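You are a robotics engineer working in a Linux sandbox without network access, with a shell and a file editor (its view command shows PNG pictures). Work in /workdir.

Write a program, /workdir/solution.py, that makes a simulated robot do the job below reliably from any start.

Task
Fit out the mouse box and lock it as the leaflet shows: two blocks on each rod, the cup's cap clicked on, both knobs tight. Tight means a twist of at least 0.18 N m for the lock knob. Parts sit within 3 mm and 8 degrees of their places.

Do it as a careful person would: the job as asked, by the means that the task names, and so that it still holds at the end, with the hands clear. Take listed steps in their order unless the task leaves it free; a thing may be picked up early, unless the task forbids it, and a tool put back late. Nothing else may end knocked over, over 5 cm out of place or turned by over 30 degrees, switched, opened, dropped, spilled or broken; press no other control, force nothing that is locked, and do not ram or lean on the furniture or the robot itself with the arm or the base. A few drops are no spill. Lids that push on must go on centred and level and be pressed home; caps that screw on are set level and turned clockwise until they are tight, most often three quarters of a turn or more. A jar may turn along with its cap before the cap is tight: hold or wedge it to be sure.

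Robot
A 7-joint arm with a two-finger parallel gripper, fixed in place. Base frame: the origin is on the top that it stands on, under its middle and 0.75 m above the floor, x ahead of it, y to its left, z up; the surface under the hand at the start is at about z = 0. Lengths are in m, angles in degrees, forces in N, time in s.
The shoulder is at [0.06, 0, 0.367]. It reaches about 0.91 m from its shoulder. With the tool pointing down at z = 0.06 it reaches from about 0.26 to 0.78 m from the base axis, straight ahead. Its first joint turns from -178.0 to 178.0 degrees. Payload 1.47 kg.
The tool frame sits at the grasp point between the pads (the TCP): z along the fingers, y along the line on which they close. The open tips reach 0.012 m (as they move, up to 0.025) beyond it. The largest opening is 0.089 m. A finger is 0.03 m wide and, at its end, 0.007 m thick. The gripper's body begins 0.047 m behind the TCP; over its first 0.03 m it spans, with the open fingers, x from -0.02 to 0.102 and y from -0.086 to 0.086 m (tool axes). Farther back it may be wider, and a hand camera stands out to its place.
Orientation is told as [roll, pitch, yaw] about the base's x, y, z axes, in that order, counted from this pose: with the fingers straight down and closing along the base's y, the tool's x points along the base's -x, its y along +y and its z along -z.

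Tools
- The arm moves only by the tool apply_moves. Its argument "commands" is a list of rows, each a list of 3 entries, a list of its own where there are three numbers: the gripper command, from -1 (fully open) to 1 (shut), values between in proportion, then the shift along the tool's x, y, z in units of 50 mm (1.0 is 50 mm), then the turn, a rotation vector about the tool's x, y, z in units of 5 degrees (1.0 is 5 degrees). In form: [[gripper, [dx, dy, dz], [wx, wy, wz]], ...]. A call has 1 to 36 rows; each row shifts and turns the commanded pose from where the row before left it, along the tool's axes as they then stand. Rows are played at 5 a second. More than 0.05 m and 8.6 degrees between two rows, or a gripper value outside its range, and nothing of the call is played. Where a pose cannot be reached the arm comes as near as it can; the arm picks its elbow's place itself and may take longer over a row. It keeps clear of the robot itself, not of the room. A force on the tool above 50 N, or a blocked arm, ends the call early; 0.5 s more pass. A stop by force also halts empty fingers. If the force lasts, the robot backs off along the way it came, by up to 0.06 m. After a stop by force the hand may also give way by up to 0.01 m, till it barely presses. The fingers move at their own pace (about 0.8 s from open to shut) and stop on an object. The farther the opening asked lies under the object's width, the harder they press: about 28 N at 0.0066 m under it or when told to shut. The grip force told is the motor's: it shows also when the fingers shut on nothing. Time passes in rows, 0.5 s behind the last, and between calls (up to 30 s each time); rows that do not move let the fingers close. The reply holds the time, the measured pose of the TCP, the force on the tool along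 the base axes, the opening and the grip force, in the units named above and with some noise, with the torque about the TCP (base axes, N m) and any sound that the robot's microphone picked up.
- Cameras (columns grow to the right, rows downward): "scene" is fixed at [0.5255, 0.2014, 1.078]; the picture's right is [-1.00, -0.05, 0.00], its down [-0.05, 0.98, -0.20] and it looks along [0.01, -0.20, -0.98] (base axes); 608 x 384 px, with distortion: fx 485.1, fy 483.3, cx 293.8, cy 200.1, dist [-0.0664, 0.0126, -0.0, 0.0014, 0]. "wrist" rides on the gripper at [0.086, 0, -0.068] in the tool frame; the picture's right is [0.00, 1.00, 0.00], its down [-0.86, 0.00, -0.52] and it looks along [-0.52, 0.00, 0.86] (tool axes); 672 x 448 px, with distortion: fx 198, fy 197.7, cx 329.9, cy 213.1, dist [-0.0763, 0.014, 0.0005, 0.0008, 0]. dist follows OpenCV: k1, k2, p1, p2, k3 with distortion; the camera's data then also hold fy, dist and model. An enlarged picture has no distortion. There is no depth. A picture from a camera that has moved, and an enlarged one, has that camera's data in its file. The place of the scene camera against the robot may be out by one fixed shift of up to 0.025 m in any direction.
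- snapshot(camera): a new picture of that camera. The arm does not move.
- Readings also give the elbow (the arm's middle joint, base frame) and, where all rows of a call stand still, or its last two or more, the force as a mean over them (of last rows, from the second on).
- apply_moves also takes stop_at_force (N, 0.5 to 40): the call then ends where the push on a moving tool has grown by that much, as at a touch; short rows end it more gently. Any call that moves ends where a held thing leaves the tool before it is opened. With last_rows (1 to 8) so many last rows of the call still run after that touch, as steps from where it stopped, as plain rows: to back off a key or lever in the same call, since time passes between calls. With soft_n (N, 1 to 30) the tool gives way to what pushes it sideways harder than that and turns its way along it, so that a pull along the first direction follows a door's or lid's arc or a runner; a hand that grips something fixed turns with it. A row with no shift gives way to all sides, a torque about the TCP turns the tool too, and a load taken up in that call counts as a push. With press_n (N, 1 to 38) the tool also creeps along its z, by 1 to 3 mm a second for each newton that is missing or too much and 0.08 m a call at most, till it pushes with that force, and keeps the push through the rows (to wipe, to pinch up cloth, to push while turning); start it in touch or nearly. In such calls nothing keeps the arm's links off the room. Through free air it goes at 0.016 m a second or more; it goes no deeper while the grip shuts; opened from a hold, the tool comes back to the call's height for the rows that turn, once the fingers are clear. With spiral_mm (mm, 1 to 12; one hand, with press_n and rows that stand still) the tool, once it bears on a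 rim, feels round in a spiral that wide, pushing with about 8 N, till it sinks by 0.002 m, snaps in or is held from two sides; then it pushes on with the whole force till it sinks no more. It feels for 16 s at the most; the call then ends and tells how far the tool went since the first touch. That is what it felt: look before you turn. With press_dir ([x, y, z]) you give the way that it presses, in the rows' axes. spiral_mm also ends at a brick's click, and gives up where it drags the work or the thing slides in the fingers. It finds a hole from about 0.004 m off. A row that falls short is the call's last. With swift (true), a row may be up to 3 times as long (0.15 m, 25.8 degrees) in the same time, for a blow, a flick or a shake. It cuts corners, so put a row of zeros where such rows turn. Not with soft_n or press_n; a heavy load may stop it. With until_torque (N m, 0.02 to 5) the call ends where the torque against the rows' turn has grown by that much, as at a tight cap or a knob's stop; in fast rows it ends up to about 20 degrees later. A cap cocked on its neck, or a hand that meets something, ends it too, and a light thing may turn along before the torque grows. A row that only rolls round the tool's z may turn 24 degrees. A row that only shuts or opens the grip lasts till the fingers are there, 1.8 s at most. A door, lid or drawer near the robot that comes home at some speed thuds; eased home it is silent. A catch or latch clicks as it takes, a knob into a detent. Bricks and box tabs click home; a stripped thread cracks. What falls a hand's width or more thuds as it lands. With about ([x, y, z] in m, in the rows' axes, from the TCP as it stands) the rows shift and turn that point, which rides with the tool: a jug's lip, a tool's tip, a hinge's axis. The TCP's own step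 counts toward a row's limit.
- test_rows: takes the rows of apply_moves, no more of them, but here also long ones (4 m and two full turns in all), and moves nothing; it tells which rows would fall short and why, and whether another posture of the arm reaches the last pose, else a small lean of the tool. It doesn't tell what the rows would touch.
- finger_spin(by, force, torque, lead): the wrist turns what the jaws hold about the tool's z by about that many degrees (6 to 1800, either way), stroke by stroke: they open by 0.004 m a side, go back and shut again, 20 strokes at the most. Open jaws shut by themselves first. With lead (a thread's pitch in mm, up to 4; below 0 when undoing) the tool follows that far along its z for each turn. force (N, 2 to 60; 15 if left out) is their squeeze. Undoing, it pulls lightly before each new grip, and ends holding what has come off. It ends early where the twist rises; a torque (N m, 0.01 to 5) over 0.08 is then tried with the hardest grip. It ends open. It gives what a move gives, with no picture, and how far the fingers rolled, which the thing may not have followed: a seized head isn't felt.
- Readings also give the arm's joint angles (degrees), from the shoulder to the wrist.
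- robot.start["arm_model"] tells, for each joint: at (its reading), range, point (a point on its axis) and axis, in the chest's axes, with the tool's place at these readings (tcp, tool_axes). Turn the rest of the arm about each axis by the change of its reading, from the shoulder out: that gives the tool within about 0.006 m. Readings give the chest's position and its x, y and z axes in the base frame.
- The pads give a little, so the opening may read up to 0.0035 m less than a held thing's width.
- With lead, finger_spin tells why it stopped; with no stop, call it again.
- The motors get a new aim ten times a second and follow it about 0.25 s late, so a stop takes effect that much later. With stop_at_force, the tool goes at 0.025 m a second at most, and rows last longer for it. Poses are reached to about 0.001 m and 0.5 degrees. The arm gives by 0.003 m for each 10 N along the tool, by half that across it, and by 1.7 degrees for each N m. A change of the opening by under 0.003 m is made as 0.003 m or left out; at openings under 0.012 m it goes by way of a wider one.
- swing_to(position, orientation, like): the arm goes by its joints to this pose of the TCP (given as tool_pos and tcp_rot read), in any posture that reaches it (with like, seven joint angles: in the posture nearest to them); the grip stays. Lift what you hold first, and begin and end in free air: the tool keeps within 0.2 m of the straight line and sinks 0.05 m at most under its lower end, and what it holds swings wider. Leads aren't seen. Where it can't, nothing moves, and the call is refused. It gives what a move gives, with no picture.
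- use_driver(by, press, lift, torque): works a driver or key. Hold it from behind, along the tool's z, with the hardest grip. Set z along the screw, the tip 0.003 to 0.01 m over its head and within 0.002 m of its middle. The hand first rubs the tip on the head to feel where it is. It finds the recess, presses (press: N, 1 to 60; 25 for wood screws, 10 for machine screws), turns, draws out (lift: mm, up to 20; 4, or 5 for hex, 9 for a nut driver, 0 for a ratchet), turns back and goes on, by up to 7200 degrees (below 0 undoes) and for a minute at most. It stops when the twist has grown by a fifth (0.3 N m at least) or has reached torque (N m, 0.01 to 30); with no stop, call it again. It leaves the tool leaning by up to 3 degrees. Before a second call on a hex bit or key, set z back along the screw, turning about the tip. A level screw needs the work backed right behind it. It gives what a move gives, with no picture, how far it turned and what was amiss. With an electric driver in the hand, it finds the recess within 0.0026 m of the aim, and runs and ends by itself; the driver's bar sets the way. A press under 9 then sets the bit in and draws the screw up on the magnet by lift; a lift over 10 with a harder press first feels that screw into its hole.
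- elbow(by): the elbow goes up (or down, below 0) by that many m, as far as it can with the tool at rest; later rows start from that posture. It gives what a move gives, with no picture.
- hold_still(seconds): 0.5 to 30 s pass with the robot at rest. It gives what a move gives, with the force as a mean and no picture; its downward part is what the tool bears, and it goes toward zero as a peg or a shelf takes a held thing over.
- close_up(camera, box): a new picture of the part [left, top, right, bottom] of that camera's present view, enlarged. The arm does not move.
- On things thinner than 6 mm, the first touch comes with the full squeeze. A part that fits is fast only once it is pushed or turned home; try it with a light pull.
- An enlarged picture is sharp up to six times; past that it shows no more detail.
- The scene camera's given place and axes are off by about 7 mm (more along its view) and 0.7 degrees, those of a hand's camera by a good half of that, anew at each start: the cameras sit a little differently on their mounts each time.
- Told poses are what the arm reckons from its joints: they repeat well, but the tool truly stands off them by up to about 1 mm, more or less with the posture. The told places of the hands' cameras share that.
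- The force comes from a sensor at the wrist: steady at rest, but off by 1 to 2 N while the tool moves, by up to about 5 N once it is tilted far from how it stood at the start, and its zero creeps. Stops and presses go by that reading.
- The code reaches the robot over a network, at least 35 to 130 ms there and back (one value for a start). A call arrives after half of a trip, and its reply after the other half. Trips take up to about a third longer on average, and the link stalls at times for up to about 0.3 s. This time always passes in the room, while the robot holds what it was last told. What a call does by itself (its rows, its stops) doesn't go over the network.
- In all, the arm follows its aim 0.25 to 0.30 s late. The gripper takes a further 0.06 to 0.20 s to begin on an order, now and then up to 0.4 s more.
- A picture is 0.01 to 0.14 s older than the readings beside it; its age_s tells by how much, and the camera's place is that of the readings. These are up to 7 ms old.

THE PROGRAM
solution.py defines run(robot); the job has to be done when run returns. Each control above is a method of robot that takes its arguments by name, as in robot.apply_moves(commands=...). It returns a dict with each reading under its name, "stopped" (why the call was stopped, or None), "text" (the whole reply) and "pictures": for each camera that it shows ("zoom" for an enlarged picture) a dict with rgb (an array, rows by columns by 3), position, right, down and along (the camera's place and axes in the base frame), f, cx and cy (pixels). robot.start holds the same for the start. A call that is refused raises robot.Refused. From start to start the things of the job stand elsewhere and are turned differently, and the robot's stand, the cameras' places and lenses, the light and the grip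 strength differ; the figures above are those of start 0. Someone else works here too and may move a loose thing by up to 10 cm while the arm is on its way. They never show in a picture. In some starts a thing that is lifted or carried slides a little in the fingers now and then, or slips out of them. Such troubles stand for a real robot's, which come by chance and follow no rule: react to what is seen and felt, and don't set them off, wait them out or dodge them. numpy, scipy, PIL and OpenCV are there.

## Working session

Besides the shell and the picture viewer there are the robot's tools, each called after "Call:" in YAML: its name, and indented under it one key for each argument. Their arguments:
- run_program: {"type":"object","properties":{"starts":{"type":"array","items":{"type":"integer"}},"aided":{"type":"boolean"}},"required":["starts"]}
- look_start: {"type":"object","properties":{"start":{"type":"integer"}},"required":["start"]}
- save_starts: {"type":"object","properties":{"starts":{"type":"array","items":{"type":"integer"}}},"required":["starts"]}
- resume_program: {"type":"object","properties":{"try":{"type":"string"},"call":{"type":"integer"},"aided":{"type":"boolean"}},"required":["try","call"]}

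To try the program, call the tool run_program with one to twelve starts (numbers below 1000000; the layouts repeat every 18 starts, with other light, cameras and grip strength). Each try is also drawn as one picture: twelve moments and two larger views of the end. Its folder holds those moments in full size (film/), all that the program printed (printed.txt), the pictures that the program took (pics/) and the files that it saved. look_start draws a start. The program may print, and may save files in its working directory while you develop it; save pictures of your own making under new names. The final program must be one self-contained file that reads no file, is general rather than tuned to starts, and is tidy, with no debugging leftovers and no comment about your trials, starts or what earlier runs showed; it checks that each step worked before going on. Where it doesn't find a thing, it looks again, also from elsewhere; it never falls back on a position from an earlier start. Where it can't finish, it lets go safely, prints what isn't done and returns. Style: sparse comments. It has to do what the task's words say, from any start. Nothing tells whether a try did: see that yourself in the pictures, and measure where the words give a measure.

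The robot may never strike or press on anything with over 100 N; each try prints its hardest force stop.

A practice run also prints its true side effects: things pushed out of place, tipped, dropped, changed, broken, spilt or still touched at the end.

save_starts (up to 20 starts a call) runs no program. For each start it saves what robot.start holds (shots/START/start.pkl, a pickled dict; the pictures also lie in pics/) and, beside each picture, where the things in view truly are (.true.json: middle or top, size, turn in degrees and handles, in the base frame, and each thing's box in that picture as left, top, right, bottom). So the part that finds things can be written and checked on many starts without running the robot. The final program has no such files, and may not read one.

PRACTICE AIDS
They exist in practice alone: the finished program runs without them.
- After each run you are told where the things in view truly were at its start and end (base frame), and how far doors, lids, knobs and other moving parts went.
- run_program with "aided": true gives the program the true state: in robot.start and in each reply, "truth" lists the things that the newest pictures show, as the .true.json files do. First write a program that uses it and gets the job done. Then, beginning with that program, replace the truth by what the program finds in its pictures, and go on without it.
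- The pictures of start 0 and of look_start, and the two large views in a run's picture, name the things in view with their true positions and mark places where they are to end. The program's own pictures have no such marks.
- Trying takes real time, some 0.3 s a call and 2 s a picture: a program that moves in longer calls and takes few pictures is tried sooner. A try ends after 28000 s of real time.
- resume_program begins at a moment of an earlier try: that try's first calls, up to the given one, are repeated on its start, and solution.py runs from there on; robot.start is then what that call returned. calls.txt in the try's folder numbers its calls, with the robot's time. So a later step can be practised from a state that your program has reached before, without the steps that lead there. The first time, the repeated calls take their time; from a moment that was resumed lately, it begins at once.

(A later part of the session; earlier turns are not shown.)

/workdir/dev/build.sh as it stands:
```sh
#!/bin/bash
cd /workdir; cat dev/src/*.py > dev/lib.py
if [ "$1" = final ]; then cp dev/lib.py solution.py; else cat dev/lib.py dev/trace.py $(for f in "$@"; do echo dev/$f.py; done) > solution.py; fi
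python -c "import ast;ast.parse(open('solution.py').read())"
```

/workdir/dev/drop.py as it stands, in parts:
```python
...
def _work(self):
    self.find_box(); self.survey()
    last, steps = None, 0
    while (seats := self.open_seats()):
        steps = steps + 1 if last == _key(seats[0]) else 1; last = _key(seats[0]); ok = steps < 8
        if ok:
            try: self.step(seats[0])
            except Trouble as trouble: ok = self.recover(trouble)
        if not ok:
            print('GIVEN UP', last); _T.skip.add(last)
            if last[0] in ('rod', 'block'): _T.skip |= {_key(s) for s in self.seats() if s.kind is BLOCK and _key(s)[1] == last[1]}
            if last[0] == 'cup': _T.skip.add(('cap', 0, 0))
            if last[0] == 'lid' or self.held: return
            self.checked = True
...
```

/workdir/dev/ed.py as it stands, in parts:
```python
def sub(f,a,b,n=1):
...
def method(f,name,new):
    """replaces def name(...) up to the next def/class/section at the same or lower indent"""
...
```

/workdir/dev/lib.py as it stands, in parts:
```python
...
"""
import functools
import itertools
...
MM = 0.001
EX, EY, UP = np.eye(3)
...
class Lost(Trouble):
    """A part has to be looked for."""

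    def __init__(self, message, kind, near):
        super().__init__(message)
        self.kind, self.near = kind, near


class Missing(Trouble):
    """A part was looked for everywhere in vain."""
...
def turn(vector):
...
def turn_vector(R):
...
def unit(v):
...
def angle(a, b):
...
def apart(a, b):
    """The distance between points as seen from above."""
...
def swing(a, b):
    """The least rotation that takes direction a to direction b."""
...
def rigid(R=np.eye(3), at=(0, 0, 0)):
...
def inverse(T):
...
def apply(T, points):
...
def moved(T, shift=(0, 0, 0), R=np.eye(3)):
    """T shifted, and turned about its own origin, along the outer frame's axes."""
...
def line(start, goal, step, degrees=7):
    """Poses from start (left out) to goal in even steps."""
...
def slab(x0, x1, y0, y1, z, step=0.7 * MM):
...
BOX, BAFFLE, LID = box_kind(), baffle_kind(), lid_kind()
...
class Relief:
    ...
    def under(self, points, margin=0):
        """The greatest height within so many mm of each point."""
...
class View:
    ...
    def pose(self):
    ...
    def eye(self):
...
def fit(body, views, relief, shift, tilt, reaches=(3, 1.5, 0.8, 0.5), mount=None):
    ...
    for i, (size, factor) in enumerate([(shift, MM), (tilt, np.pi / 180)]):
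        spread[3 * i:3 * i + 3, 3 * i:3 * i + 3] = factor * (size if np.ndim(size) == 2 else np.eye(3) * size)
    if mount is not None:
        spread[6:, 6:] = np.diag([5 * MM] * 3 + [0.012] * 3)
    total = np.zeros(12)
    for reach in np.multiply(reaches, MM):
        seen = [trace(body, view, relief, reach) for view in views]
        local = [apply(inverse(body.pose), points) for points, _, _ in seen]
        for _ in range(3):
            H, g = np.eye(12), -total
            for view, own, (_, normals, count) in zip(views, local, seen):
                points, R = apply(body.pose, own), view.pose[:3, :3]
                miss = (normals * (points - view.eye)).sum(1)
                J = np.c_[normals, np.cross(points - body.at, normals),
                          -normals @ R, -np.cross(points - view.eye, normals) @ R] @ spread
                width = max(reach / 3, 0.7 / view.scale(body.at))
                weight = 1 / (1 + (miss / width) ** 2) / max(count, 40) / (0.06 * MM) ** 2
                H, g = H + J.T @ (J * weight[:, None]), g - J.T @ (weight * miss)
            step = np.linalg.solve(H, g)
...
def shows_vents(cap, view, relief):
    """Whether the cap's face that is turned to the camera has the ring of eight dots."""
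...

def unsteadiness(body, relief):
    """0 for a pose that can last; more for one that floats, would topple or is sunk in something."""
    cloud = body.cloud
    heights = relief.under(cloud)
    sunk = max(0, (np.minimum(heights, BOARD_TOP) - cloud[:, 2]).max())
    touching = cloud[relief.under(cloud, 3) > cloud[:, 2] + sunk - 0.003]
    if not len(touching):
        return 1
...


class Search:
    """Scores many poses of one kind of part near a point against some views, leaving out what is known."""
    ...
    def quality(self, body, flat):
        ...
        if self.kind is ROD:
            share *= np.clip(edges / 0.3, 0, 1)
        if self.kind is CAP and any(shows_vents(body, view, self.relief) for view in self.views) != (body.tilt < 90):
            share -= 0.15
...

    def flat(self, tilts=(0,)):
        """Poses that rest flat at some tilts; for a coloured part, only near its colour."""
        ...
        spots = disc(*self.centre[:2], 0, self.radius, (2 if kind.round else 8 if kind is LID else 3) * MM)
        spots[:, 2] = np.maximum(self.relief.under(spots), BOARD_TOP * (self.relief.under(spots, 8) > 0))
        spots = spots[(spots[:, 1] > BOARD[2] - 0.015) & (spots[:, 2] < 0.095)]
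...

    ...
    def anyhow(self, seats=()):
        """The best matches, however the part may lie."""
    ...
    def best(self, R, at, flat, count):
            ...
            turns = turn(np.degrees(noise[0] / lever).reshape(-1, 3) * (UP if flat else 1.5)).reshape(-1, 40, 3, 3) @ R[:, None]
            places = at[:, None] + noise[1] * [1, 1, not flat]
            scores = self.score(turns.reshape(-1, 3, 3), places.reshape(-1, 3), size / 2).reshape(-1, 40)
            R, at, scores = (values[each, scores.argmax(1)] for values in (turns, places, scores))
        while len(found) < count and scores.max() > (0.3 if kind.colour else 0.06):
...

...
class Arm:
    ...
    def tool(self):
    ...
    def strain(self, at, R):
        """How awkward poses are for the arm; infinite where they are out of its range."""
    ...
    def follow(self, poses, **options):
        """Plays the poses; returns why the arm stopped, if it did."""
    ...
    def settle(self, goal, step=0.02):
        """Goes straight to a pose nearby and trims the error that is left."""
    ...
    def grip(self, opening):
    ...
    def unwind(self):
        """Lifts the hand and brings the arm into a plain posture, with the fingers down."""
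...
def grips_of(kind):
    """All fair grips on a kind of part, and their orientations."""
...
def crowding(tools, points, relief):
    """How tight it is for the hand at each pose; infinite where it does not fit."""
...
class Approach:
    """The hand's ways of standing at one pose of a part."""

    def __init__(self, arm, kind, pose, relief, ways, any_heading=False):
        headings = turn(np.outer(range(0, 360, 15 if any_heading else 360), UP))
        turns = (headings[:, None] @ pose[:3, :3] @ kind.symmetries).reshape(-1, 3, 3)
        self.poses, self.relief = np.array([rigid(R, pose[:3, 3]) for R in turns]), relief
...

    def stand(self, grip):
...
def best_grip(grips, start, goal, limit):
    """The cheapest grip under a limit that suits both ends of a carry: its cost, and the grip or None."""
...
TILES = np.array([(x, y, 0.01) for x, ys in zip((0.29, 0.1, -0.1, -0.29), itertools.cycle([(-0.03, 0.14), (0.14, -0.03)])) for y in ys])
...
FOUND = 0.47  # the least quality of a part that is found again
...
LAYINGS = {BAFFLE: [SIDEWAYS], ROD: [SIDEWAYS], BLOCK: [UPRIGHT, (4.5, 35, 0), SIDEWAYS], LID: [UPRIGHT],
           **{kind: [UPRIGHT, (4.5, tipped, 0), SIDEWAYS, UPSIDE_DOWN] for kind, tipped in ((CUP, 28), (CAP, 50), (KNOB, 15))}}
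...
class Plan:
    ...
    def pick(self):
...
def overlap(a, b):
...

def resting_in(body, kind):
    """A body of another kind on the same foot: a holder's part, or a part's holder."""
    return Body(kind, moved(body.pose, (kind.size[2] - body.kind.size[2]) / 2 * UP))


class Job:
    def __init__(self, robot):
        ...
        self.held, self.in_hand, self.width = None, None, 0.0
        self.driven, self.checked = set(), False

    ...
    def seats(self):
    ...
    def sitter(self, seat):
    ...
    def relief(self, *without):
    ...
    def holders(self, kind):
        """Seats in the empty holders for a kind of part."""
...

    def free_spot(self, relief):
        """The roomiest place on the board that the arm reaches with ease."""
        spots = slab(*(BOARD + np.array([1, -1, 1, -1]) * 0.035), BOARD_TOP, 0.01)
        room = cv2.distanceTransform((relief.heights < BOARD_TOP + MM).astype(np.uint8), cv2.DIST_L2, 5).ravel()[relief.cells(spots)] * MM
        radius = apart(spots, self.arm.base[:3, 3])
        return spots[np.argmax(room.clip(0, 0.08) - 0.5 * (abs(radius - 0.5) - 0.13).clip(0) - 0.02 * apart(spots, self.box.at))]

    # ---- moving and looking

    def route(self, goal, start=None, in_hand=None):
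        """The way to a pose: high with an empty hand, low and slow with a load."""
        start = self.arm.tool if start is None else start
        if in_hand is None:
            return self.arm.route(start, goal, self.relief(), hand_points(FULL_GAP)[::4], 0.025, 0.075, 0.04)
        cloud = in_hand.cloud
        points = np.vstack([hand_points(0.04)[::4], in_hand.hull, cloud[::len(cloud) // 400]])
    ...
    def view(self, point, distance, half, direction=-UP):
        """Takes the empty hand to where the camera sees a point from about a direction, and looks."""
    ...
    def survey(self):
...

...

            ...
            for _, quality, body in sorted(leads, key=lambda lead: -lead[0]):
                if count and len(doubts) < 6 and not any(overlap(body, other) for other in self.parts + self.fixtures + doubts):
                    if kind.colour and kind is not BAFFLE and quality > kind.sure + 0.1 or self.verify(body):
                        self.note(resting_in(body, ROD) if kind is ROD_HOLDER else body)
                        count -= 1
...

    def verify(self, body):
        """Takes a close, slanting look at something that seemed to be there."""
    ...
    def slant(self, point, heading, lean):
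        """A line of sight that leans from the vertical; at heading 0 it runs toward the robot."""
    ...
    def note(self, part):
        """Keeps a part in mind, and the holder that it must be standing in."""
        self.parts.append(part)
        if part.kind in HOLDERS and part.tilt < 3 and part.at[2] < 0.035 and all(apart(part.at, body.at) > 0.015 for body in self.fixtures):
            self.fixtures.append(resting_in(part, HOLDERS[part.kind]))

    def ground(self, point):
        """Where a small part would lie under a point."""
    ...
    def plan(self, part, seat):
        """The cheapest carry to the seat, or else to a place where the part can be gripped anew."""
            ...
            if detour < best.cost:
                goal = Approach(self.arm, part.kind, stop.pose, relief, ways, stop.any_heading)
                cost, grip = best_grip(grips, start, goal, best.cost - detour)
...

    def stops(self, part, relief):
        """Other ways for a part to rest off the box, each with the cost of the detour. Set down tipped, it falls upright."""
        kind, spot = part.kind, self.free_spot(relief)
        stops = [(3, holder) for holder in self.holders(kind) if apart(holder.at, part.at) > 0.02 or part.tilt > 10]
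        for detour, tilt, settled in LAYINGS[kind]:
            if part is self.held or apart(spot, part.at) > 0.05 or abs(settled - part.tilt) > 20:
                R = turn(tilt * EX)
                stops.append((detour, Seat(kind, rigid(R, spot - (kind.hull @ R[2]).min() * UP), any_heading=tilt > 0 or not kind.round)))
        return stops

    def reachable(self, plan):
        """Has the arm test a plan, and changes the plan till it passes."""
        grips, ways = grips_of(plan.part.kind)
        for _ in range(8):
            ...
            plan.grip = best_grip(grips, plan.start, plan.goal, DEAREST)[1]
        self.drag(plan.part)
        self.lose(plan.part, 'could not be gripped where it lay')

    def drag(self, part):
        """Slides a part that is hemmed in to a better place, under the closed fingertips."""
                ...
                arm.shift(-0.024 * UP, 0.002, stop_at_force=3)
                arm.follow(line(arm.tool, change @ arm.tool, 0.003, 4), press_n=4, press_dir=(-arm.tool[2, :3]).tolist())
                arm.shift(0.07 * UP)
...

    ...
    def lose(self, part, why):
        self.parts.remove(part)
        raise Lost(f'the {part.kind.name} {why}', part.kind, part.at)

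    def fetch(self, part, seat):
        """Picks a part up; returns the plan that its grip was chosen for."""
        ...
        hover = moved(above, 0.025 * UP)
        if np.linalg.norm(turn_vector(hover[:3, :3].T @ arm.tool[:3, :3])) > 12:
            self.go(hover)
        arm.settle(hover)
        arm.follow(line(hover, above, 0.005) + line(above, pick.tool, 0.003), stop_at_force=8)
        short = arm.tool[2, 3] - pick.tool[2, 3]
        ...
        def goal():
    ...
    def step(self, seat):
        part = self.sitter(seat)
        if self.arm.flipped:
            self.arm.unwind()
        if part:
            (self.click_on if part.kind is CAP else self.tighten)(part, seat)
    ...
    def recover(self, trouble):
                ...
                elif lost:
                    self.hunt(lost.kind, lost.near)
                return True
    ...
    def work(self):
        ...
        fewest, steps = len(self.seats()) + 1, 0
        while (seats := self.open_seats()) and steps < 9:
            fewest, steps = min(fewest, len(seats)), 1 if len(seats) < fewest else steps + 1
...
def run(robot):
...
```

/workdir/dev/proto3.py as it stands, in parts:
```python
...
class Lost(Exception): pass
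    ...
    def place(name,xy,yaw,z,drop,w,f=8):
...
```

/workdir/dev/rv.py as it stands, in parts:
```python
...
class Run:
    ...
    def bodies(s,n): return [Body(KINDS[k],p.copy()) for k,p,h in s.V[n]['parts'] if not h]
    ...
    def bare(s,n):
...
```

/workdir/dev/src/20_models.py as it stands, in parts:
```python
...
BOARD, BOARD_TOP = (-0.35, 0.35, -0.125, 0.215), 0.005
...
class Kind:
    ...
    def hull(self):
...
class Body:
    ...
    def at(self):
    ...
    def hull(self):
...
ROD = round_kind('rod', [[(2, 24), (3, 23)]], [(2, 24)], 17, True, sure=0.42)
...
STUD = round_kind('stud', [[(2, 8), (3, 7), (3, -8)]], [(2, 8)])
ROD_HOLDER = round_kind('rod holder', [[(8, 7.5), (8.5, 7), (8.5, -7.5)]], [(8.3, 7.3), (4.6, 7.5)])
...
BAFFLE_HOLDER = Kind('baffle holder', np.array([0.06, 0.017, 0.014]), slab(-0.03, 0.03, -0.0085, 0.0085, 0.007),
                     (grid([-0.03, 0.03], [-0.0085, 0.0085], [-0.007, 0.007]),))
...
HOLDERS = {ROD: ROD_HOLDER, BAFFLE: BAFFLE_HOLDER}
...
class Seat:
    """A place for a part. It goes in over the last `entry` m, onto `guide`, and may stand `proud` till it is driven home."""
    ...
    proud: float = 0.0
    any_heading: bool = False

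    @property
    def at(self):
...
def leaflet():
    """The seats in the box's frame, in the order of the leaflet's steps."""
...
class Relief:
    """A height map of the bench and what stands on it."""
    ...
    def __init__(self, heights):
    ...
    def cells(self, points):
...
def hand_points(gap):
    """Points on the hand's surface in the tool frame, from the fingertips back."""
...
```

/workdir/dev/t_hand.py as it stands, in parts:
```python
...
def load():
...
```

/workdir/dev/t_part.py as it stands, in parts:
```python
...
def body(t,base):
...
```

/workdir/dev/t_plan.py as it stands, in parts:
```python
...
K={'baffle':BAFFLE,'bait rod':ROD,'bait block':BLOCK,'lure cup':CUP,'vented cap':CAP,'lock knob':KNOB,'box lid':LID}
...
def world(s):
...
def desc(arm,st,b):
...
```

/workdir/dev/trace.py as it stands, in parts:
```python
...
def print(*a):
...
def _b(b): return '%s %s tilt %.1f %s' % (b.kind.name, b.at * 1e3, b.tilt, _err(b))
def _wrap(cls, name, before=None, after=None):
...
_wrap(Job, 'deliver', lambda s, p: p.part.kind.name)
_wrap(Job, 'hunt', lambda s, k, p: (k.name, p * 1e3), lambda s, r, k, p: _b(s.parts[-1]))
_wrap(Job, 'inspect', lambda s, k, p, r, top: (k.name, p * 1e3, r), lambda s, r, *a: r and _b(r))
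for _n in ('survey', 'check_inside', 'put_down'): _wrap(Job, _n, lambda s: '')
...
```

```bash
cd /workdir && export OMP_NUM_THREADS=1 OPENBLAS_NUM_THREADS=1 && cat > dev/jb.py <<'EOF'
import sys; sys.path.insert(0,'/workdir/dev')
from rv import *
class R: pass
def job_at(run,n):
    r=Run(run); s=int(run.split('start')[1])%18; rb=R(); rb.start=pickle.load(open('/workdir/shots/%d/start.pkl'%s,'rb')); j=Job(rb)
    n=max(k for k in r.V if k<=n); m=r.V[n]; j.arm.base=m['base']; j.box.pose=m['box']; j.bare=Relief.bare(m['base'])
    b=r.bodies(n); j.parts=[x for x in b if x.kind not in (STUD,ROD_HOLDER,BAFFLE_HOLDER)]; j.fixtures=[x for x in b if x not in j.parts]
    return r,j
EOF
cat > /tmp/t.py <<'EOF'
import sys; sys.path.insert(0,'/workdir/dev')
from jb import *
r,j=job_at('018_start24',356)
for b in j.parts+j.fixtures: print(b.kind.name,(b.at*1e3).round(),round(b.tilt))
rod=[b for b in j.parts if b.kind is ROD and b.tilt>45][0]; print(rod.axis)
seat=j.seats()[3]
for z,flat in ((10.1,0),(8,1),(8.7,1),(10,1)):
  for h in (0,30,60,90,120,150) if flat else (0,):
    if flat: rod.pose=rigid(turn(h*UP)@turn(90*EX),[*rod.at[:2],z*MM])
    p=j.plan(rod,seat); print(z,h,round(p.cost,1),p.seat and (p.seat.at*1e3).round(), p.grip and (p.grip.width,round(p.grip.cost,1),round(p.pick.cost,1),round(p.goal.stand(p.grip).cost,1),round(angle(p.pick.tool[:3,2],-UP))))
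EOF
python /tmp/t.py
```

```text
lid [255.  34.   7.] 0
block [-247.   52.   13.] 0
block [136. 159.  13.] 0
block [-185.  -10.   13.] 0
block [-233.  204.   13.] 0
cap [-261.  140.   10.] 0
knob [-310.   51.   13.] 0
knob [-299.  -35.   14.] 0
cup [-22. 198.  18.] 0
rod [ 65. -30.  55.] 0
baffle [65. 12. 56.] 0
baffle [66. 94. 19.] 60
rod [-166.  147.   10.] 88
stud [120.   0.  89.] 0
stud [-120.   -0.   89.] 0
baffle holder [-62. 151.  11.] 0
rod holder [-185.  -75.   12.] 0
rod holder [-240.  -75.   12.] 0
[-0.97 -0.24  0.03]
10.1 0 28 None None
8 0 9.1 [-65. -30.  55.] (np.float64(0.006), np.float64(3.5), np.float64(2.2), np.float64(3.4), 40)
8 30 12.0 [-65. -30.  55.] (np.float64(0.006), np.float64(3.5), np.float64(5.1), np.float64(3.4), 40)
8 60 25.2 [-65. -30.  55.] (np.float64(0.006), np.float64(3.6), np.float64(20.7), np.float64(0.9), 60)
8 90 11.5 [-65. -30.  55.] (np.float64(0.006), np.float64(4.2), np.float64(3.9), np.float64(3.4), 40)
8 120 28 None None
8 150 9.1 [-65. -30.  55.] (np.float64(0.006), np.float64(3.5), np.float64(2.2), np.float64(3.4), 40)
8.7 0 8.8 [-65. -30.  55.] (np.float64(0.006), np.float64(3.2), np.float64(2.1), np.float64(3.4), 40)
8.7 30 11.7 [-65. -30.  55.] (np.float64(0.006), np.float64(3.2), np.float64(5.0), np.float64(3.4), 40)
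8.7 60 23.9 [-65. -30.  55.] (np.float64(0.006), np.float64(2.3), np.float64(20.7), np.float64(0.9), 60)
8.7 90 10.6 [-65. -30.  55.] (np.float64(0.006), np.float64(3.2), np.float64(3.9), np.float64(3.4), 40)
8.7 120 28.0 [-65. -30.  55.] (np.float64(0.006), np.float64(2.3), np.float64(24.8), np.float64(0.9), 60)
8.7 150 8.8 [-65. -30.  55.] (np.float64(0.006), np.float64(3.2), np.float64(2.1), np.float64(3.4), 40)
10 0 7.3 [-65. -30.  55.] (np.float64(0.006), np.float64(1.9), np.float64(2.0), np.float64(3.4), 40)
10 30 10.2 [-65. -30.  55.] (np.float64(0.006), np.float64(1.9), np.float64(4.9), np.float64(3.4), 40)
10 60 21.9 [-65. -30.  55.] (np.float64(0.006), np.float64(3.7), np.float64(17.2), np.float64(0.9), 61)
10 90 8.9 [-65. -30.  55.] (np.float64(0.006), np.float64(2.6), np.float64(2.9), np.float64(3.4), 40)
10 120 13.5 [-65. -30.  55.] (np.float64(0.006), np.float64(4.1), np.float64(7.3), np.float64(2.1), 51)
10 150 7.3 [-65. -30.  55.] (np.float64(0.006), np.float64(1.9), np.float64(2.0), np.float64(3.4), 40)
```

```bash
cd /workdir && export OMP_NUM_THREADS=1 OPENBLAS_NUM_THREADS=1 && cat > dev/t_head.py <<'EOF'
import sys; sys.path.insert(0,'/workdir/dev')
from t_plan import *
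from multiprocessing import Pool
def setup(s,kind,last=False):
    arm,parts=world(s); r=R(); r.start=arm.robot.start; job=Job(r); job.arm=arm; job.bare=Relief.bare(arm.base); job.parts=parts
    job.fixtures=[resting_in(p,HOLDERS[p.kind]) for p in parts if p.kind in HOLDERS]
    seats=leaflet(); idx=[j for j,x in enumerate(seats) if x.kind is kind][-last]; todo=list(parts)
    for seat in seats[:idx+1]:
        b=[p for p in todo if p.kind is seat.kind]
        if not b: b=[Body(seat.kind,np.eye(4))]; parts.append(b[0]); todo.append(b[0])
        b=b[0]; todo.remove(b); b.pose=seat.pose
    return job,b,seat
def one(a):
    name,s=a; kind=[k for k in K.values() if k.name==name][0]; job,b,seat=setup(s,kind,s%2); spot=job.free_spot(job.relief(b))
    d=spot-job.arm.base[:3,3]; h0=np.degrees(np.arctan2(d[1],d[0])); out=[]
    for h in range(0,180 if kind.either_way_up else 360,15 if kind.either_way_up else 30):
        Rm=turn((h0+h)*UP)@turn(90*EX); b.pose=rigid(Rm,spot-(kind.hull@Rm[2]).min()*UP); p=job.plan(b,seat); out.append('%3.0f%s'%(p.cost,' ' if p.seat is seat else '*'))
    return '%s L%2d %-14s r %.2f '%(name,s,(spot*1e3).round()[:2],apart(d,0))+''.join(out)
if __name__=='__main__':
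    cv2.setNumThreads(1)
    with Pool(2) as P:
        for name in sys.argv[1:]: print('\n'.join(P.map(one,[(name,i) for i in (0,1,2,3,6,7,12)],1)))
EOF
time python dev/t_head.py rod baffle cap cup
```

```text
rod L 0 [-235.  180.]  r 0.33  19* 19* 20* 21* 19* 19* 19* 19* 19* 19* 19* 19*
rod L 1 [-305.  -80.]  r 0.34  14* 15* 18* 21  28* 28* 28* 28* 14* 14* 14* 15*
rod L 2 [165. 180.]    r 0.68  16  11  11  14  19  24* 28* 26* 26* 28* 28* 24*
rod L 3 [-235.  -70.]  r 0.39  28* 14  28* 20  25  28* 28* 28* 28* 19  28* 28*
rod L 6 [-165.  150.]  r 0.40  12  15  22* 17  28  19* 19* 28* 22* 17  15  12 
rod L 7 [-145.  180.]  r 0.42  11  12  16  16  14* 14* 14* 14* 14* 14* 11  11 
rod L12 [ -5. 110.]    r 0.51  12  12  15  17  28* 28* 28* 28* 19* 15  13  12 
baffle L 0 [-235.  180.]  r 0.33  11* 11* 11* 11* 12* 28* 10* 10* 10* 10* 10* 10*
baffle L 1 [-305.  -80.]  r 0.34  12* 28* 28* 19* 28* 28* 28* 28* 28* 28* 28* 12*
baffle L 2 [165. 180.]    r 0.68  11* 10* 10* 11* 11* 13* 21* 15* 12* 28* 28* 11*
baffle L 3 [-235.  -70.]  r 0.39  11* 12* 14* 18* 26* 28* 28* 28* 28* 28* 28* 28*
baffle L 6 [-175.  130.]  r 0.39  11* 11* 15* 17* 28* 12* 28* 28* 28* 10* 11* 11*
baffle L 7 [-145.  180.]  r 0.42  11* 14* 15* 12* 10* 11* 11* 11* 10* 11* 11* 11*
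baffle L12 [ -5. 110.]    r 0.51  28* 28* 28* 28* 28* 28* 28* 28* 28* 28* 28* 28*
cap L 0 [-215.   10.]  r 0.37   6*  6*  6*  6*  7*  6*  6*  6*  7*  7*  7*  6*
cap L 1 [-215.   10.]  r 0.37   6*  6*  6*  6*  6*  6*  6*  6*  7*  7*  7*  6*
cap L 2 [-165.  180.]  r 0.35   6*  6*  6*  6*  6*  6*  6*  6*  6*  6*  6*  6*
cap L 3 [-215.  -10.]  r 0.38   6*  6*  6*  6*  6*  7*  6*  6*  7*  7*  7*  6*
cap L 6 [-175.  150.]  r 0.39   6*  6*  6*  6*  6*  6*  6*  6*  6*  6*  6*  6*
cap L 7 [-215.   10.]  r 0.37   6*  6*  6*  6*  6*  6*  6*  6*  7*  7*  7*  6*
cap L12 [-165.  180.]  r 0.35   6*  6*  6*  6*  6*  6*  6*  6*  6*  6*  6*  6*
cup L 0 [-215.   10.]  r 0.37   7*  8*  8* 10*  9*  8*  7*  8* 11* 14* 10*  8*
cup L 1 [-215.   10.]  r 0.37   7*  7*  7* 10* 10*  8*  7*  8* 10* 14* 11*  8*
cup L 2 [-165.  180.]  r 0.35   7*  8*  7*  7*  7*  7*  7*  8* 10* 12* 11*  8*
cup L 3 [-215.  -10.]  r 0.38   7*  8*  8* 11* 10*  9*  8*  8* 11* 14* 11*  8*
cup L 6 [-215.   20.]  r 0.37   7*  8*  8* 10*  9*  7*  7*  8* 11* 14* 10*  8*
cup L 7 [-215.   10.]  r 0.37   7*  8*  8* 10*  9*  8*  7*  8* 11* 14* 10*  8*
cup L12 [-165.  180.]  r 0.35   7*  8*  7*  7*  7*  7*  7*  8* 10* 12* 11*  8*
real	5m40.976s
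user	10m13.892s
sys	0m0.470s
```

```bash
cd /workdir && export OMP_NUM_THREADS=1 OPENBLAS_NUM_THREADS=1 && cat > /tmp/e.py <<'EOF'
import sys; sys.path.insert(0,'/workdir/dev')
from ed import *
sub('20','''    any_heading: bool = False
''','''    headings: tuple = (0,)  # the turns about the vertical that will do as well
''')
sub('50','''    def __init__(self, arm, kind, pose, relief, ways, any_heading=False):
        headings = turn(np.outer(range(0, 360, 15 if any_heading else 360), UP))
        turns = (headings[:, None] @''','''    def __init__(self, arm, kind, pose, relief, ways, headings=(0,)):
        turns = (turn(np.outer(headings, UP))[:, None] @''')
sub('60','stop.any_heading','stop.headings',2)
method('60','free_spot','''
    def free_spot(self, relief):
        """The roomiest place on the board where the hand can also lean aside, and the direction to that side."""
        spots = slab(*(BOARD + np.array([1, -1, 1, -1]) * 0.035), BOARD_TOP, 0.015)
        bare = (relief.heights < BOARD_TOP + MM).astype(np.uint8)
        room = cv2.distanceTransform(bare, cv2.DIST_L2, 5).ravel()[relief.cells(spots)] * MM
        aside, leaning = unit(np.cross(UP, spots - self.arm.base[:3, 3])), np.full(len(spots), 8.0)
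        for side in (aside, -aside):
            x, z = unit(side + UP), unit(side - UP)
            tools = np.array([*map(rigid, np.stack([x, np.cross(z, x), z], -1), spots + 0.01 * UP - 0.025 * z)])
            costs = self.arm.strain(tools[:, :3, 3], tools[:, :3, :3]) + crowding(tools, hand_points(0.05)[::5], relief)
            leaning = np.minimum(leaning, costs)
        best = np.argmax(room.clip(0, 0.08) - 0.008 * leaning - 0.02 * apart(spots, self.box.at))
        return spots[best], aside[best]
''')
method('60','stops','''
    def stops(self, part, relief):
        """Other ways for a part to rest off the box, each with the cost of the detour. Set down tipped, it falls upright."""
        kind, (spot, aside) = part.kind, self.free_spot(relief)
        stops = [(3, holder) for holder in self.holders(kind) if apart(holder.at, part.at) > 0.02 or part.tilt > 10]
        for detour, tilt, settled in LAYINGS[kind]:
            R = swing(EY, aside) @ turn(tilt * EX)
            alike = abs(settled - part.tilt) < 20 and (tilt != 90 or abs(part.axis @ aside) > 0.9)
            if part is self.held or apart(spot, part.at) > 0.05 or not alike:
                headings = (-15, 0, 15, 165, 180, 195) if tilt == 90 else (0,) if kind.round and not tilt else range(0, 360, 15)
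                stops.append((detour, Seat(kind, rigid(R, spot - (kind.hull @ R[2]).min() * UP), headings=headings)))
        return stops
''')
sub('t_head.py','spot=job.free_spot(job.relief(b))','spot=job.free_spot(job.relief(b))[0]')
sub('t_head.py',"for h in range(0,180 if kind.either_way_up else 360,15 if kind.either_way_up else 30):","for h in (-15,0,15,90):")
sub('t_head.py',"(0,1,2,3,6,7,12)","(0,1,2,3,4,5,6,7,8,12,13,14)")
EOF
python /tmp/e.py && dev/build.sh && time python dev/t_head.py rod baffle
```

```text
rod L 0 [-240.  180.]  r 0.33  19* 19* 19* 15*
rod L 1 [  0. 180.]    r 0.57  11  10  10  14*
rod L 2 [165. 180.]    r 0.68  24* 16  11  13*
rod L 3 [-240.  -75.]  r 0.39  28* 28* 14  14*
rod L 4 [-195.  120.]  r 0.37  16  15  17* 14*
rod L 5 [  0. 180.]    r 0.57  11  10  10  14*
rod L 6 [-165.  150.]  r 0.40  12  12  15  14*
rod L 7 [135. 180.]    r 0.70  17* 13   9  13*
rod L 8 [  0. 180.]    r 0.57  12  10  11  14*
rod L12 [135. 180.]    r 0.65  21* 13  10  13*
rod L13 [135. 180.]    r 0.65  16* 12   9  13*
rod L14 [-210.  180.]  r 0.36  19* 15  20* 15*
baffle L 0 [-240.  180.]  r 0.33  10* 11* 11* 10*
baffle L 1 [  0. 180.]    r 0.57  11* 10* 10* 12*
baffle L 2 [165. 180.]    r 0.68  11* 11* 10* 13*
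baffle L 3 [-240.  -75.]  r 0.39  28* 11* 12* 14*
baffle L 4 [-195.  120.]  r 0.37  15* 28* 11* 14*
baffle L 5 [  0. 180.]    r 0.57  11* 10* 10* 12*
baffle L 6 [-165.  135.]  r 0.40  12* 11* 11* 14*
baffle L 7 [135. 180.]    r 0.70  13* 10* 10* 13*
baffle L 8 [  0. 180.]    r 0.57  10* 10* 10* 11*
baffle L12 [135. 180.]    r 0.65  11* 11* 10* 13*
baffle L13 [135. 180.]    r 0.65  11* 11* 10* 13*
baffle L14 [-210.  180.]  r 0.36  10* 10* 10* 12*
real	1m19.676s
user	2m35.366s
sys	0m0.820s
```

```bash
cd /workdir && export OMP_NUM_THREADS=1 OPENBLAS_NUM_THREADS=1 && cat > /tmp/t.py <<'EOF'
import sys; sys.path.insert(0,'/workdir/dev')
from t_head import *
for s in (0,2,4,14):
    job,b,seat=setup(s,ROD,s%2); rel=job.relief(b); spot,aside=job.free_spot(rel); g,w=grips_of(ROD); print('L',s,spot,[(p.kind.name,(p.at[:2]*1e3).round().tolist()) for p in job.parts if apart(p.at,spot)<.14])
    for h in (-15,0,15):
        Rm=turn(h*UP)@swing(EY,aside)@turn(90*EX); b.pose=rigid(Rm,spot+.003*UP)
        A,B=Approach(job.arm,ROD,b.pose,rel,w),Approach(job.arm,ROD,seat.pose,rel,w); c,gr=best_grip(g,A,B,40)
        if gr: print(h,'%.1f g%.1f'%(c,gr.cost),(inverse(gr.hand)[:3,3]*1e3).round(),'|',desc(job.arm,A.stand(gr),b),'|',desc(job.arm,B.stand(gr),b))
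        else: print(h,'none')
EOF
python /tmp/t.py
```

```text
L 0 [-0.24  0.18  0.01] [('block', [-182.0, 70.0]), ('block', [-147.0, 161.0]), ('cap', [-286.0, 83.0])]
-15 20.9 g3.5 [-2.  0. 34.] | c2.2 yaw263 lean40 J7  -21 reach 0.32 op 18 | c15.2 yaw190 lean50 J7   19 reach 0.43 op 18
0 21.0 g3.5 [-2.  0. 34.] | c2.3 yaw278 lean40 J7  -23 reach 0.29 op 18 | c15.2 yaw190 lean50 J7   19 reach 0.43 op 18
15 22.0 g3.5 [-2.  0. 34.] | c3.3 yaw293 lean40 J7  -23 reach 0.26 op 18 | c15.2 yaw190 lean50 J7   19 reach 0.43 op 18
L 2 [0.16 0.18 0.01] []
-15 none
0 16.1 g5.1 [ 2.  0. 40.] | c7.3 yaw 94 lean50 J7  120 reach 0.64 op 18 | c3.7 yaw220 lean40 J7  -37 reach 0.62 op 18
15 10.8 g3.7 [-4.  0. 38.] | c4.9 yaw109 lean60 J7  125 reach 0.60 op 18 | c2.3 yaw270 lean30 J7  -67 reach 0.47 op 18
L 4 [-0.19  0.12  0.01] [('block', [-205.0, 48.0]), ('block', [-210.0, -5.0]), ('cup', [-167.0, 180.0]), ('knob', [-310.0, 52.0]), ('cap', [-260.0, 140.0])]
-15 15.9 g5.1 [ 2.  0. 40.] | c6.6 yaw253 lean50 J7 -158 reach 0.30 op 18 | c4.2 yaw270 lean40 J7  -62 reach 0.53 op 18
0 14.5 g5.1 [ 2.  0. 40.] | c5.3 yaw268 lean50 J7 -156 reach 0.35 op 18 | c4.2 yaw270 lean40 J7  -62 reach 0.53 op 18
15 23.6 g3.5 [-2.  0. 34.] | c2.4 yaw103 lean40 J7   28 reach 0.35 op 18 | c17.7 yaw190 lean50 J7   16 reach 0.42 op 18
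L 14 [-0.21  0.18  0.01] [('block', [-135.0, 119.0]), ('cup', [-100.0, 189.0]), ('cap', [-267.0, 106.0])]
-15 20.9 g3.5 [-2.  0. 34.] | c2.2 yaw262 lean40 J7  -24 reach 0.35 op 18 | c15.3 yaw190 lean50 J7   19 reach 0.43 op 18
0 14.7 g5.1 [ 2.  0. 40.] | c5.6 yaw277 lean50 J7 -159 reach 0.34 op 18 | c4.1 yaw 30 lean40 J7   73 reach 0.43 op 18
15 21.7 g3.5 [-2.  0. 34.] | c2.9 yaw292 lean40 J7  -27 reach 0.28 op 18 | c15.3 yaw190 lean50 J7   19 reach 0.43 op 18
```

```bash
cd /workdir && export OMP_NUM_THREADS=1 OPENBLAS_NUM_THREADS=1 && cat > /tmp/e.py <<'EOF'
import sys; sys.path.insert(0,'/workdir/dev')
from ed import *
sub('10','''    """A part has to be looked for."""

    def __init__(self, message, kind, near):
        super().__init__(message)
        self.kind, self.near = kind, near
''','''    """A part has to be looked for. axis is the way that its top last pointed, if that counts."""

    def __init__(self, message, kind, near, axis=(0, 0, 0)):
        super().__init__(message)
        self.kind, self.near, self.axis = kind, near, axis
''')
sub('60',"""part.kind, part.at)

    def fetch""","""part.kind, part.at, part.axis * (not part.kind.either_way_up))

    def fetch""")
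sub('60','self.hunt(lost.kind, lost.near)','self.hunt(lost)')
method('60','inspect','''
    def inspect(self, lost, point, radius, top):
        """Looks for a part near a point from three more sides; returns it, or None."""
        kind, views = lost.kind, [top]
        half = radius + kind.size.max() / 2
        for heading in (-60, 180, 60):
            with contextlib.suppress(Trouble):
                views.append(self.view(point, max(0.19, 2 * half), half, self.slant(point, heading, 24)))
        seats = [seat for seat in self.seats() + self.holders(kind)
                 if seat.kind is kind and apart(seat.at, point) < half and not self.sitter(seat)]
        found = Search(kind, views, self.relief(), self.parts + self.fixtures, point, radius).anyhow(seats)
        found = [(quality + 0.06 * body.axis @ lost.axis, body) for quality, body in found if quality > FOUND]
        return max(found, key=lambda lead: lead[0])[1] if found and len(views) > 2 else None
''')
method('60','hunt','''
    def hunt(self, lost):
        """Looks for a part that is not where it was: close by first, then in the box and all over the board."""
        places = [(apply(self.box.pose, side * 0.055 * EX), 0.09, 0.085) for side in (1, -1)] + [(tile, 0.14, 0) for tile in TILES]
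        places.sort(key=lambda place: apart(place[0], lost.near))
        tried = []
        for centre, radius, closely in [(lost.near, 0.14, 0.06), *places]:
            centre = self.ground(centre)
            try:
                top = self.view(centre, np.clip(2.1 * radius, 0.2, 0.36), radius + 0.01)
            except Trouble:
                continue
            found = Search(lost.kind, [top], self.relief(), self.parts + self.fixtures, centre, radius).anyhow()
            leads = [(body.at, 0.045) for quality, body in found[:3] if quality > 0.3 and near_board(body.at)]
            for point, reach in leads + [(centre, closely)] * bool(closely):
                if point is centre or all(apart(point, other) > 0.02 for other in tried):
                    tried.append(point)
                    self.just_found = self.inspect(lost, self.ground(point) if point[2] < 0.06 else point, reach, top)
                    if self.just_found:
                        self.note(self.just_found)
                        return
        raise Missing(f'the {lost.kind.name} was not found')
''')
sub('60','''def resting_in(''','''def near_board(at):
    return abs(at[0]) < BOARD[1] + 0.06 and BOARD[2] - 0.025 < at[1] < BOARD[3] + 0.05


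def resting_in(''')
sub('10','import functools','import contextlib\nimport functools')
sub('60','self.driven, self.checked = set(), False','self.driven, self.checked, self.just_found = set(), False, None')
sub('60','''                if count and len(doubts) < 6 and not any(overlap(body, other) for other in self.parts + self.fixtures + doubts):
                    if kind.colour and kind is not BAFFLE and quality > kind.sure + 0.1 or self.verify(body):
''','''                if count and len(doubts) < 6 and not overlaps(body, self.parts + self.fixtures + doubts):
                    plain = kind.colour and kind is not BAFFLE and quality > kind.sure + 0.1
                    if plain or self.verify(body) and not overlaps(body, self.parts + self.fixtures):
''')
method('60','overlap','''
def overlaps(body, others):
    return any(apart(body.at, other.at) < 0.3 * (min(body.kind.size[:2]) + min(other.kind.size[:2])) + 0.003
               and abs(body.at[2] - other.at[2]) < 0.01 or body.kind is other.kind and apart(body.at, other.at) < body.kind.size[0] / 2
               for other in others)
''')
sub('60','part.kind in HOLDERS and part.tilt < 3 and','part.kind in HOLDERS and part.tilt < 8 and')
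sub('60','''    return Body(kind, moved(body.pose, (kind.size[2] - body.kind.size[2]) / 2 * UP))''','''    foot = body.at - body.axis * body.kind.size[2] / 2
    return Body(kind, rigid(swing(body.axis, UP) @ body.pose[:3, :3], foot + kind.size[2] / 2 * UP))''')
sub('60','''        self.drag(plan.part)
''','''        if plan.part is self.just_found:
            self.drag(plan.part)
''')
sub('60','press_n=4, press_dir','stop_at_force=12, press_n=4, press_dir')
sub('60','''        for _ in range(3):
            pick, before = plan.pick, part.pose
''','''        for _ in range(0 if part is self.just_found else 3):
            pick, before = plan.pick, part.pose
''')
sub('60','''        if np.linalg.norm(turn_vector(hover[:3, :3].T @ arm.tool[:3, :3])) > 12:
''','''        if part is self.just_found or np.linalg.norm(turn_vector(hover[:3, :3].T @ arm.tool[:3, :3])) > 12:
''')
sub('60','''        arm.settle(hover)
        arm.follow(line(hover, above''','''        self.just_found = None
        arm.settle(hover)
        arm.follow(line(hover, above''')
sub('60','''        part = self.sitter(seat)
        if self.arm.flipped:
            self.arm.unwind()
''','''        part = self.sitter(seat)
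        if self.arm.flipped:
            self.arm.unwind()
''')
sub('60','and steps < 9:','and steps < 14:')
sub('drop.py','steps < 8','steps < 12')
# flat refinement follows the board's edge
sub('35','''            places = at[:, None] + noise[1] * [1, 1, not flat]
''','''            places = at[:, None] + noise[1] * [1, 1, not flat]
            places[..., 2] += flat * (self.bench(places) - self.bench(at)[:, None])
''')
sub('35','np.maximum(self.relief.under(spots), BOARD_TOP * (self.relief.under(spots, 8) > 0))','np.maximum(self.relief.under(spots), self.bench(spots))')
sub('35','''    def flat(self''','''    def bench(self, spots):
        """The height of the board or the table, whichever a part at each spot rests on."""
        return BOARD_TOP * (self.relief.under(spots, 8) > 0)

    def flat(self''')
sub('35','''def unsteadiness(''','''def wrong_way_up(cap, views, relief):
    """Whether the dots, which only its top has, speak against a cap's pose."""
    facing = np.array([cap.axis @ unit(view.eye - cap.at) for view in views])
    dotted = np.array([shows_vents(cap, view, relief) for view in views])
    return (dotted & (facing < 0)).any() or facing.max() > 0.6 and not dotted.any()


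def unsteadiness(''')
sub('35','any(shows_vents(body, view, self.relief) for view in self.views) != (body.tilt < 90)','wrong_way_up(body, self.views, self.relief)')
sub('trace.py',"_wrap(Job, 'hunt', lambda s, k, p: (k.name, p * 1e3), lambda s, r, k, p: _b(s.parts[-1]))","_wrap(Job, 'hunt', lambda s, l: (l.kind.name, l.near * 1e3), lambda s, r, l: _b(s.parts[-1]))")
sub('trace.py',"lambda s, k, p, r, top: (k.name, p * 1e3, r)","lambda s, k, p, r, top: (k.kind.name, p * 1e3, r)")
EOF
python /tmp/e.py && dev/build.sh && grep -n "overlap" dev/*.py | grep -v lib.py; (NP=2 timeout 560 python dev/t_hunt.py 018 rod; cat dev/out/hunt.txt)
```

```text
80 cases; wrong 17
   18 291 rod    out true [-141  -77   28] t  0 good -1.00  bad 0.37 [-203 -161   65] t74  3s
   18 300 rod    out true [-141  -77   28] t  0 good -1.00  bad 0.38 [-53 -75  26] t86  3s
XX 18 309 rod    in  true [-141  -77   28] t  0 good -1.00  bad 0.26 [-48 -75  31] t90  3s
XX 18 321 rod    out true [-141  -77   28] t  0 good -1.00  bad 0.45 [-104  -75   27] t70  3s
   18 330 rod    in  true [-141  -77   28] t  0 good 0.57 [-0.6 -0.6  0.9] dt0 bad 0.29 [-199 -140    6] t90  3s
XX 18 375 rod    in  true [-141  -62   23] t 41 good -1.00  bad 0.42 [-111  -75   28] t89  3s
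   18 384 rod    out true [-141  -62   23] t 41 good -1.00  bad 0.27 [-110   42   84] t90  2s
XX 18 393 rod    in  true [-141  -62   23] t 41 good -1.00  bad 0.51 [-133 -140    9] t83  3s
   18 405 rod    out true [-141  -62   23] t 41 good -1.00  bad 0.24 [-109  -20   80] t81  2s
   18 417 rod    out true [-141  -62   23] t 41 good -1.00  bad 0.18 [  6 -46  50] t23  3s
   18 426 rod    out true [-141  -62   23] t 41 good -1.00  bad 0.31 [-85 -73  31] t90  3s
XX 18 435 rod    out true [-141  -62   23] t 41 good -1.00  bad 0.68 [-85 -74  46] t46  3s
   18 455 rod    out true [-141  -62   23] t 41 good -1.00  bad 0.40 [ 39 -75  26] t90  2s
   18 464 rod    out true [-141  -62   23] t 41 good -1.00  bad 0.25 [-108  -16   76] t82  3s
   18 484 rod    out true [-141  -62   23] t 41 good -1.00  bad 0.22 [ 28 -75  24] t70  3s
   18 493 rod    out true [-141  -62   23] t 41 good -1.00  bad 0.41 [-33 -75  29] t72  2s
XX 18 505 rod    in  true [-141  -62   23] t 41 good -1.00  bad 0.33 [-107  -35   84] t90  3s
   18 514 rod    in  true [-141  -62   23] t 41 good 0.69 [-0.2 -1.3  2.1] dt0 bad 0.31 [-111  -75   31] t90  3s
   18 529 rod    out true [-141  -62   23] t 41 good -1.00  bad 0.38 [-86 -68  77] t90  3s
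   18 538 rod    out true [-141  -62   23] t 41 good -1.00  bad 0.26 [-109  -15   81] t72  3s
   18 547 rod    in  true [-141  -62   23] t 41 good 0.58 [-0.5 -0.8  1.9] dt0 bad 0.36 [-86 -68  84] t90  3s
   18 562 rod    out true [-141  -62   23] t 41 good -1.00  bad 0.21 [  0 -55  33] t53  3s
   18 571 rod    out true [-141  -62   23] t 41 good -1.00  bad 0.35 [-136  -13   30] t50  3s
   18 580 rod    in  true [-141  -62   23] t 41 good 0.62 [-0.4 -1.   2.2] dt0 bad 0.40 [-111  -37   81] t90  3s
   18 595 rod    out true [-141  -62   23] t 41 good -1.00  bad 0.27 [-110  -15   81] t74  3s
   18 604 rod    in  true [-141  -62   23] t 41 good 0.70 [-0.4 -1.   2.3] dt0 bad 0.38 [-111  -36   82] t90  3s
   18 619 rod    out true [-141  -62   23] t 41 good -1.00  bad 0.28 [-135    6   37] t32  3s
   18 628 rod    in  true [-141  -62   23] t 41 good 0.72 [-0.4 -1.   2. ] dt0 bad 0.24 [-92 -75  31] t90  3s
   19 411 rod    in  true [ 10 -35  39] t 76 good 0.61 [-0.1  1.2  0.8] dt0 bad 0.44 [ 11 -34  41] t89  3s
   19 420 rod    in  true [ 10 -35  39] t 76 good 0.57 [0.4 1.2 1.2] dt0 bad 0.46 [ 10 -33  42] t90  3s
   19 435 rod    in  true [ 10 -35  39] t 76 good 0.61 [-0.5  1.3  0.7] dt0 bad 0.47 [ 10 -34  42] t90  3s
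   19 450 rod    in  true [ 10 -35  39] t 76 good 0.60 [0.4 1.2 0.4] dt0 bad 0.44 [ 10 -34  42] t90  3s
   20 386 rod    in  true [-80 -47  34] t 90 good 0.46 [-0.6 -1.2 -0.1] dt0 bad 0.33 [-80 -48  33] t77  3s
   20 395 rod    in  true [-80 -47  34] t 90 good 0.57 [-0.1 -1.8  2.4] dt1 bad 0.35 [-81 -48  31] t75  3s
   20 415 rod    in  true [-66 -47  34] t 90 good 0.61 [-2.3 -1.8  1.5] dt2 bad 0.31 [-66 -48  33] t72  3s
   20 424 rod    in  true [-66 -47  34] t 90 good 0.47 [-1.8 -1.5  1.6] dt0 bad 0.31 [-66 -48  33] t77  3s
   20 444 rod    in  true [-63 -45  34] t 90 good 0.66 [-1.9 -1.3  1.7] dt0 bad 0.37 [-62 -47  35] t68  3s
   20 466 rod    in  true [-52 -42  34] t 90 good 0.61 [-0.2 -1.5 -0.2] dt0 bad 0.45 [-53 -45  30] t78  3s
   20 486 rod    in  true [-47 -39  34] t 90 good 0.68 [-0.4 -1.9 -0.1] dt0 bad 0.48 [-47 -40  33] t69  3s
   20 506 rod    in  true [-40 -34  34] t 90 good 0.55 [-0.8 -0.9 -1.7] dt1 bad 0.24 [-39 -31  35] t64  3s
   20 527 rod    in  true [-35 -30  34] t 90 good 0.75 [-0.9 -1.5 -0.1] dt0 bad 0.29 [-22 -23  34] t90  3s
   21 125 rod    in  true [ 12 -60  33] t 90 good 0.44 [-1.4  1.2  0.8] dt0 bad 0.40 [ 11 -59  34] t77  3s
   21 134 rod    in  true [ 12 -60  33] t 90 good 0.55 [-1.5  1.   0.8] dt0 bad 0.35 [ 11 -58  42] t69  3s
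   21 154 rod    in  true [ 12 -60  33] t 90 good 0.51 [-1.7  0.4  0.8] dt0 bad 0.40 [  8 -59  36] t54  3s
   21 174 rod    in  true [ 12 -60  33] t 90 good 0.59 [-1.6  1.3  0.7] dt0 bad 0.50 [ 10 -59  32] t77  3s
   21 195 rod    in  true [ 12 -60  33] t 90 good 0.57 [-1.5  1.2  0.8] dt0 bad 0.45 [ 10 -60  32] t78  3s
XX 21 215 rod    in  true [ 12 -60  33] t 90 good 0.42 [-1.6  0.8  0.7] dt0 bad 0.42 [ 10 -60  35] t78  3s
   21 224 rod    in  true [ 12 -60  33] t 90 good 0.61 [-1.6  1.   0.8] dt0 bad 0.30 [ 11 -59  36] t73  3s
   21 245 rod    in  true [ 12 -60  33] t 90 good 0.52 [-1.4  0.8 -1.2] dt1 bad 0.32 [  8 -60  35] t63  3s
   21 254 rod    in  true [ 12 -60  33] t 90 good 0.61 [-3.1  1.   0.8] dt0 bad 0.37 [  9 -59  39] t65  3s
   21 272 rod    in  true [ 12 -60  33] t 90 good 0.48 [-1.4  1.3  0.7] dt0 bad 0.32 [ 11 -60  32] t74  3s
   21 281 rod    in  true [ 12 -60  33] t 90 good 0.68 [-1.5  1.2  0.7] dt0 bad 0.38 [  9 -59  40] t62  3s
   21 302 rod    in  true [ 12 -60  33] t 90 good 0.45 [-1.8  0.9 -2.6] dt11 bad 0.36 [  9 -59  37] t71  3s
   21 311 rod    in  true [ 12 -60  33] t 90 good 0.60 [-1.3  1.2  0.8] dt0 bad 0.22 [ -2 -58  34] t90  3s
XX 21 331 rod    in  true [ 12 -60  33] t 90 good 0.42 [-1.4  0.6 -1.2] dt11 bad 0.40 [ 10 -59  37] t81  3s
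   21 340 rod    in  true [ 12 -60  33] t 90 good 0.63 [-1.4  1.2  0.8] dt0 bad 0.37 [ 11 -59  34] t73  3s
   21 358 rod    in  true [ 12 -60  33] t 90 good 0.62 [-1.6  1.1  0.4] dt1 bad 0.40 [  9 -59  36] t63  3s
   21 379 rod    in  true [ 12 -60  33] t 90 good 0.50 [-1.6  0.9 -0.1] dt1 bad 0.38 [ 10 -60  35] t75  3s
XX 21 399 rod    in  true [ 12 -60  33] t 90 good 0.42 [-1.9  1.   0.6] dt7 bad 0.36 [  9 -59  35] t53  3s
   21 408 rod    in  true [ 12 -60  33] t 90 good 0.48 [-1.3  0.8 -1. ] dt9 bad 0.31 [  7 -59  39] t55  3s
   21 426 rod    in  true [ 13 -60  33] t 90 good 0.57 [-1.4  1.2  0.7] dt0 bad 0.37 [ 12 -59  36] t75  3s
   21 446 rod    in  true [ 13 -60  33] t 90 good 0.50 [-1.1  1.3  0.7] dt0 bad 0.44 [ 12 -59  33] t76  3s
   21 455 rod    in  true [ 13 -60  33] t 90 good 0.71 [-0.9  1.2  0.8] dt0 bad 0.40 [ 13 -59  34] t74  3s
   24 274 rod    in  true [ -4 -53  43] t 90 good 0.48 [ 0.3 -0.9  1.3] dt4 bad 0.39 [ -4 -54  40] t70  3s
   24 283 rod    in  true [ -4 -53  43] t 90 good 0.51 [ 0.2 -1.3 -1.1] dt0 bad 0.31 [ -3 -54  40] t73  3s
   24 295 rod    in  true [ -4 -53  43] t 90 good 0.53 [ 0.7 -0.9  0.3] dt2 bad 0.30 [ -2 -55  37] t60  3s
   24 325 rod    in  true [-165  145    9] t 90 good 0.43 [-0.1 -0.  -0.8] dt0 bad -0.21 [-164  145    4] t84  2s
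   24 335 rod    out true [-165  145    9] t 90 good 0.68 [-1.3  2.1  1.4] dt2 bad 0.11 [-264  215    8] t90  2s
   24 376 rod    out true [-165  144    9] t 90 good -1.00  bad 0.30 [-107  -20   77] t74  3s
XX 24 385 rod    in  true [-165  144    9] t 90 good 0.27 [ 0.2  0.1 -0.9] dt0 bad -0.41 [-164  144    4] t83  2s
XX 24 397 rod    out true [-165  144    9] t 90 good -1.00  bad 0.56 [ 59 146   8] t90  3s
XX 24 419 rod    out true [-165  144    9] t 90 good -1.00  bad 0.63 [ 58 146   8] t90  3s
XX 24 440 rod    out true [-165  144    9] t 90 good -1.00  bad 0.57 [ 58 146   8] t90  2s
XX 24 461 rod    out true [-165  144    9] t 90 good -1.00  bad 0.64 [ 57 146   8] t90  2s
XX 24 482 rod    out true [-165  144    9] t 90 good -1.00  bad 0.62 [ 68 146   8] t90  3s
XX 24 503 rod    out true [-165  144    9] t 90 good -1.00  bad 0.73 [ 57 146   8] t90  2s
   24 524 rod    out true [-165  144    9] t 90 good -1.00  bad 0.29 [ 62 146   8] t90  3s
   24 533 rod    out true [-165  144    9] t 90 good -1.00  bad 0.21 [-17 -29  38] t53  3s
XX 24 542 rod    out true [-165  144    9] t 90 good -1.00  bad 0.62 [ 60 146   8] t90  2s
   27 357 rod    in  true [ -9 -35  40] t104 good 0.60 [ 0.2 -0.7 -1.1] dt1 bad 0.47 [ -8 -36  42] t90  3s
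```

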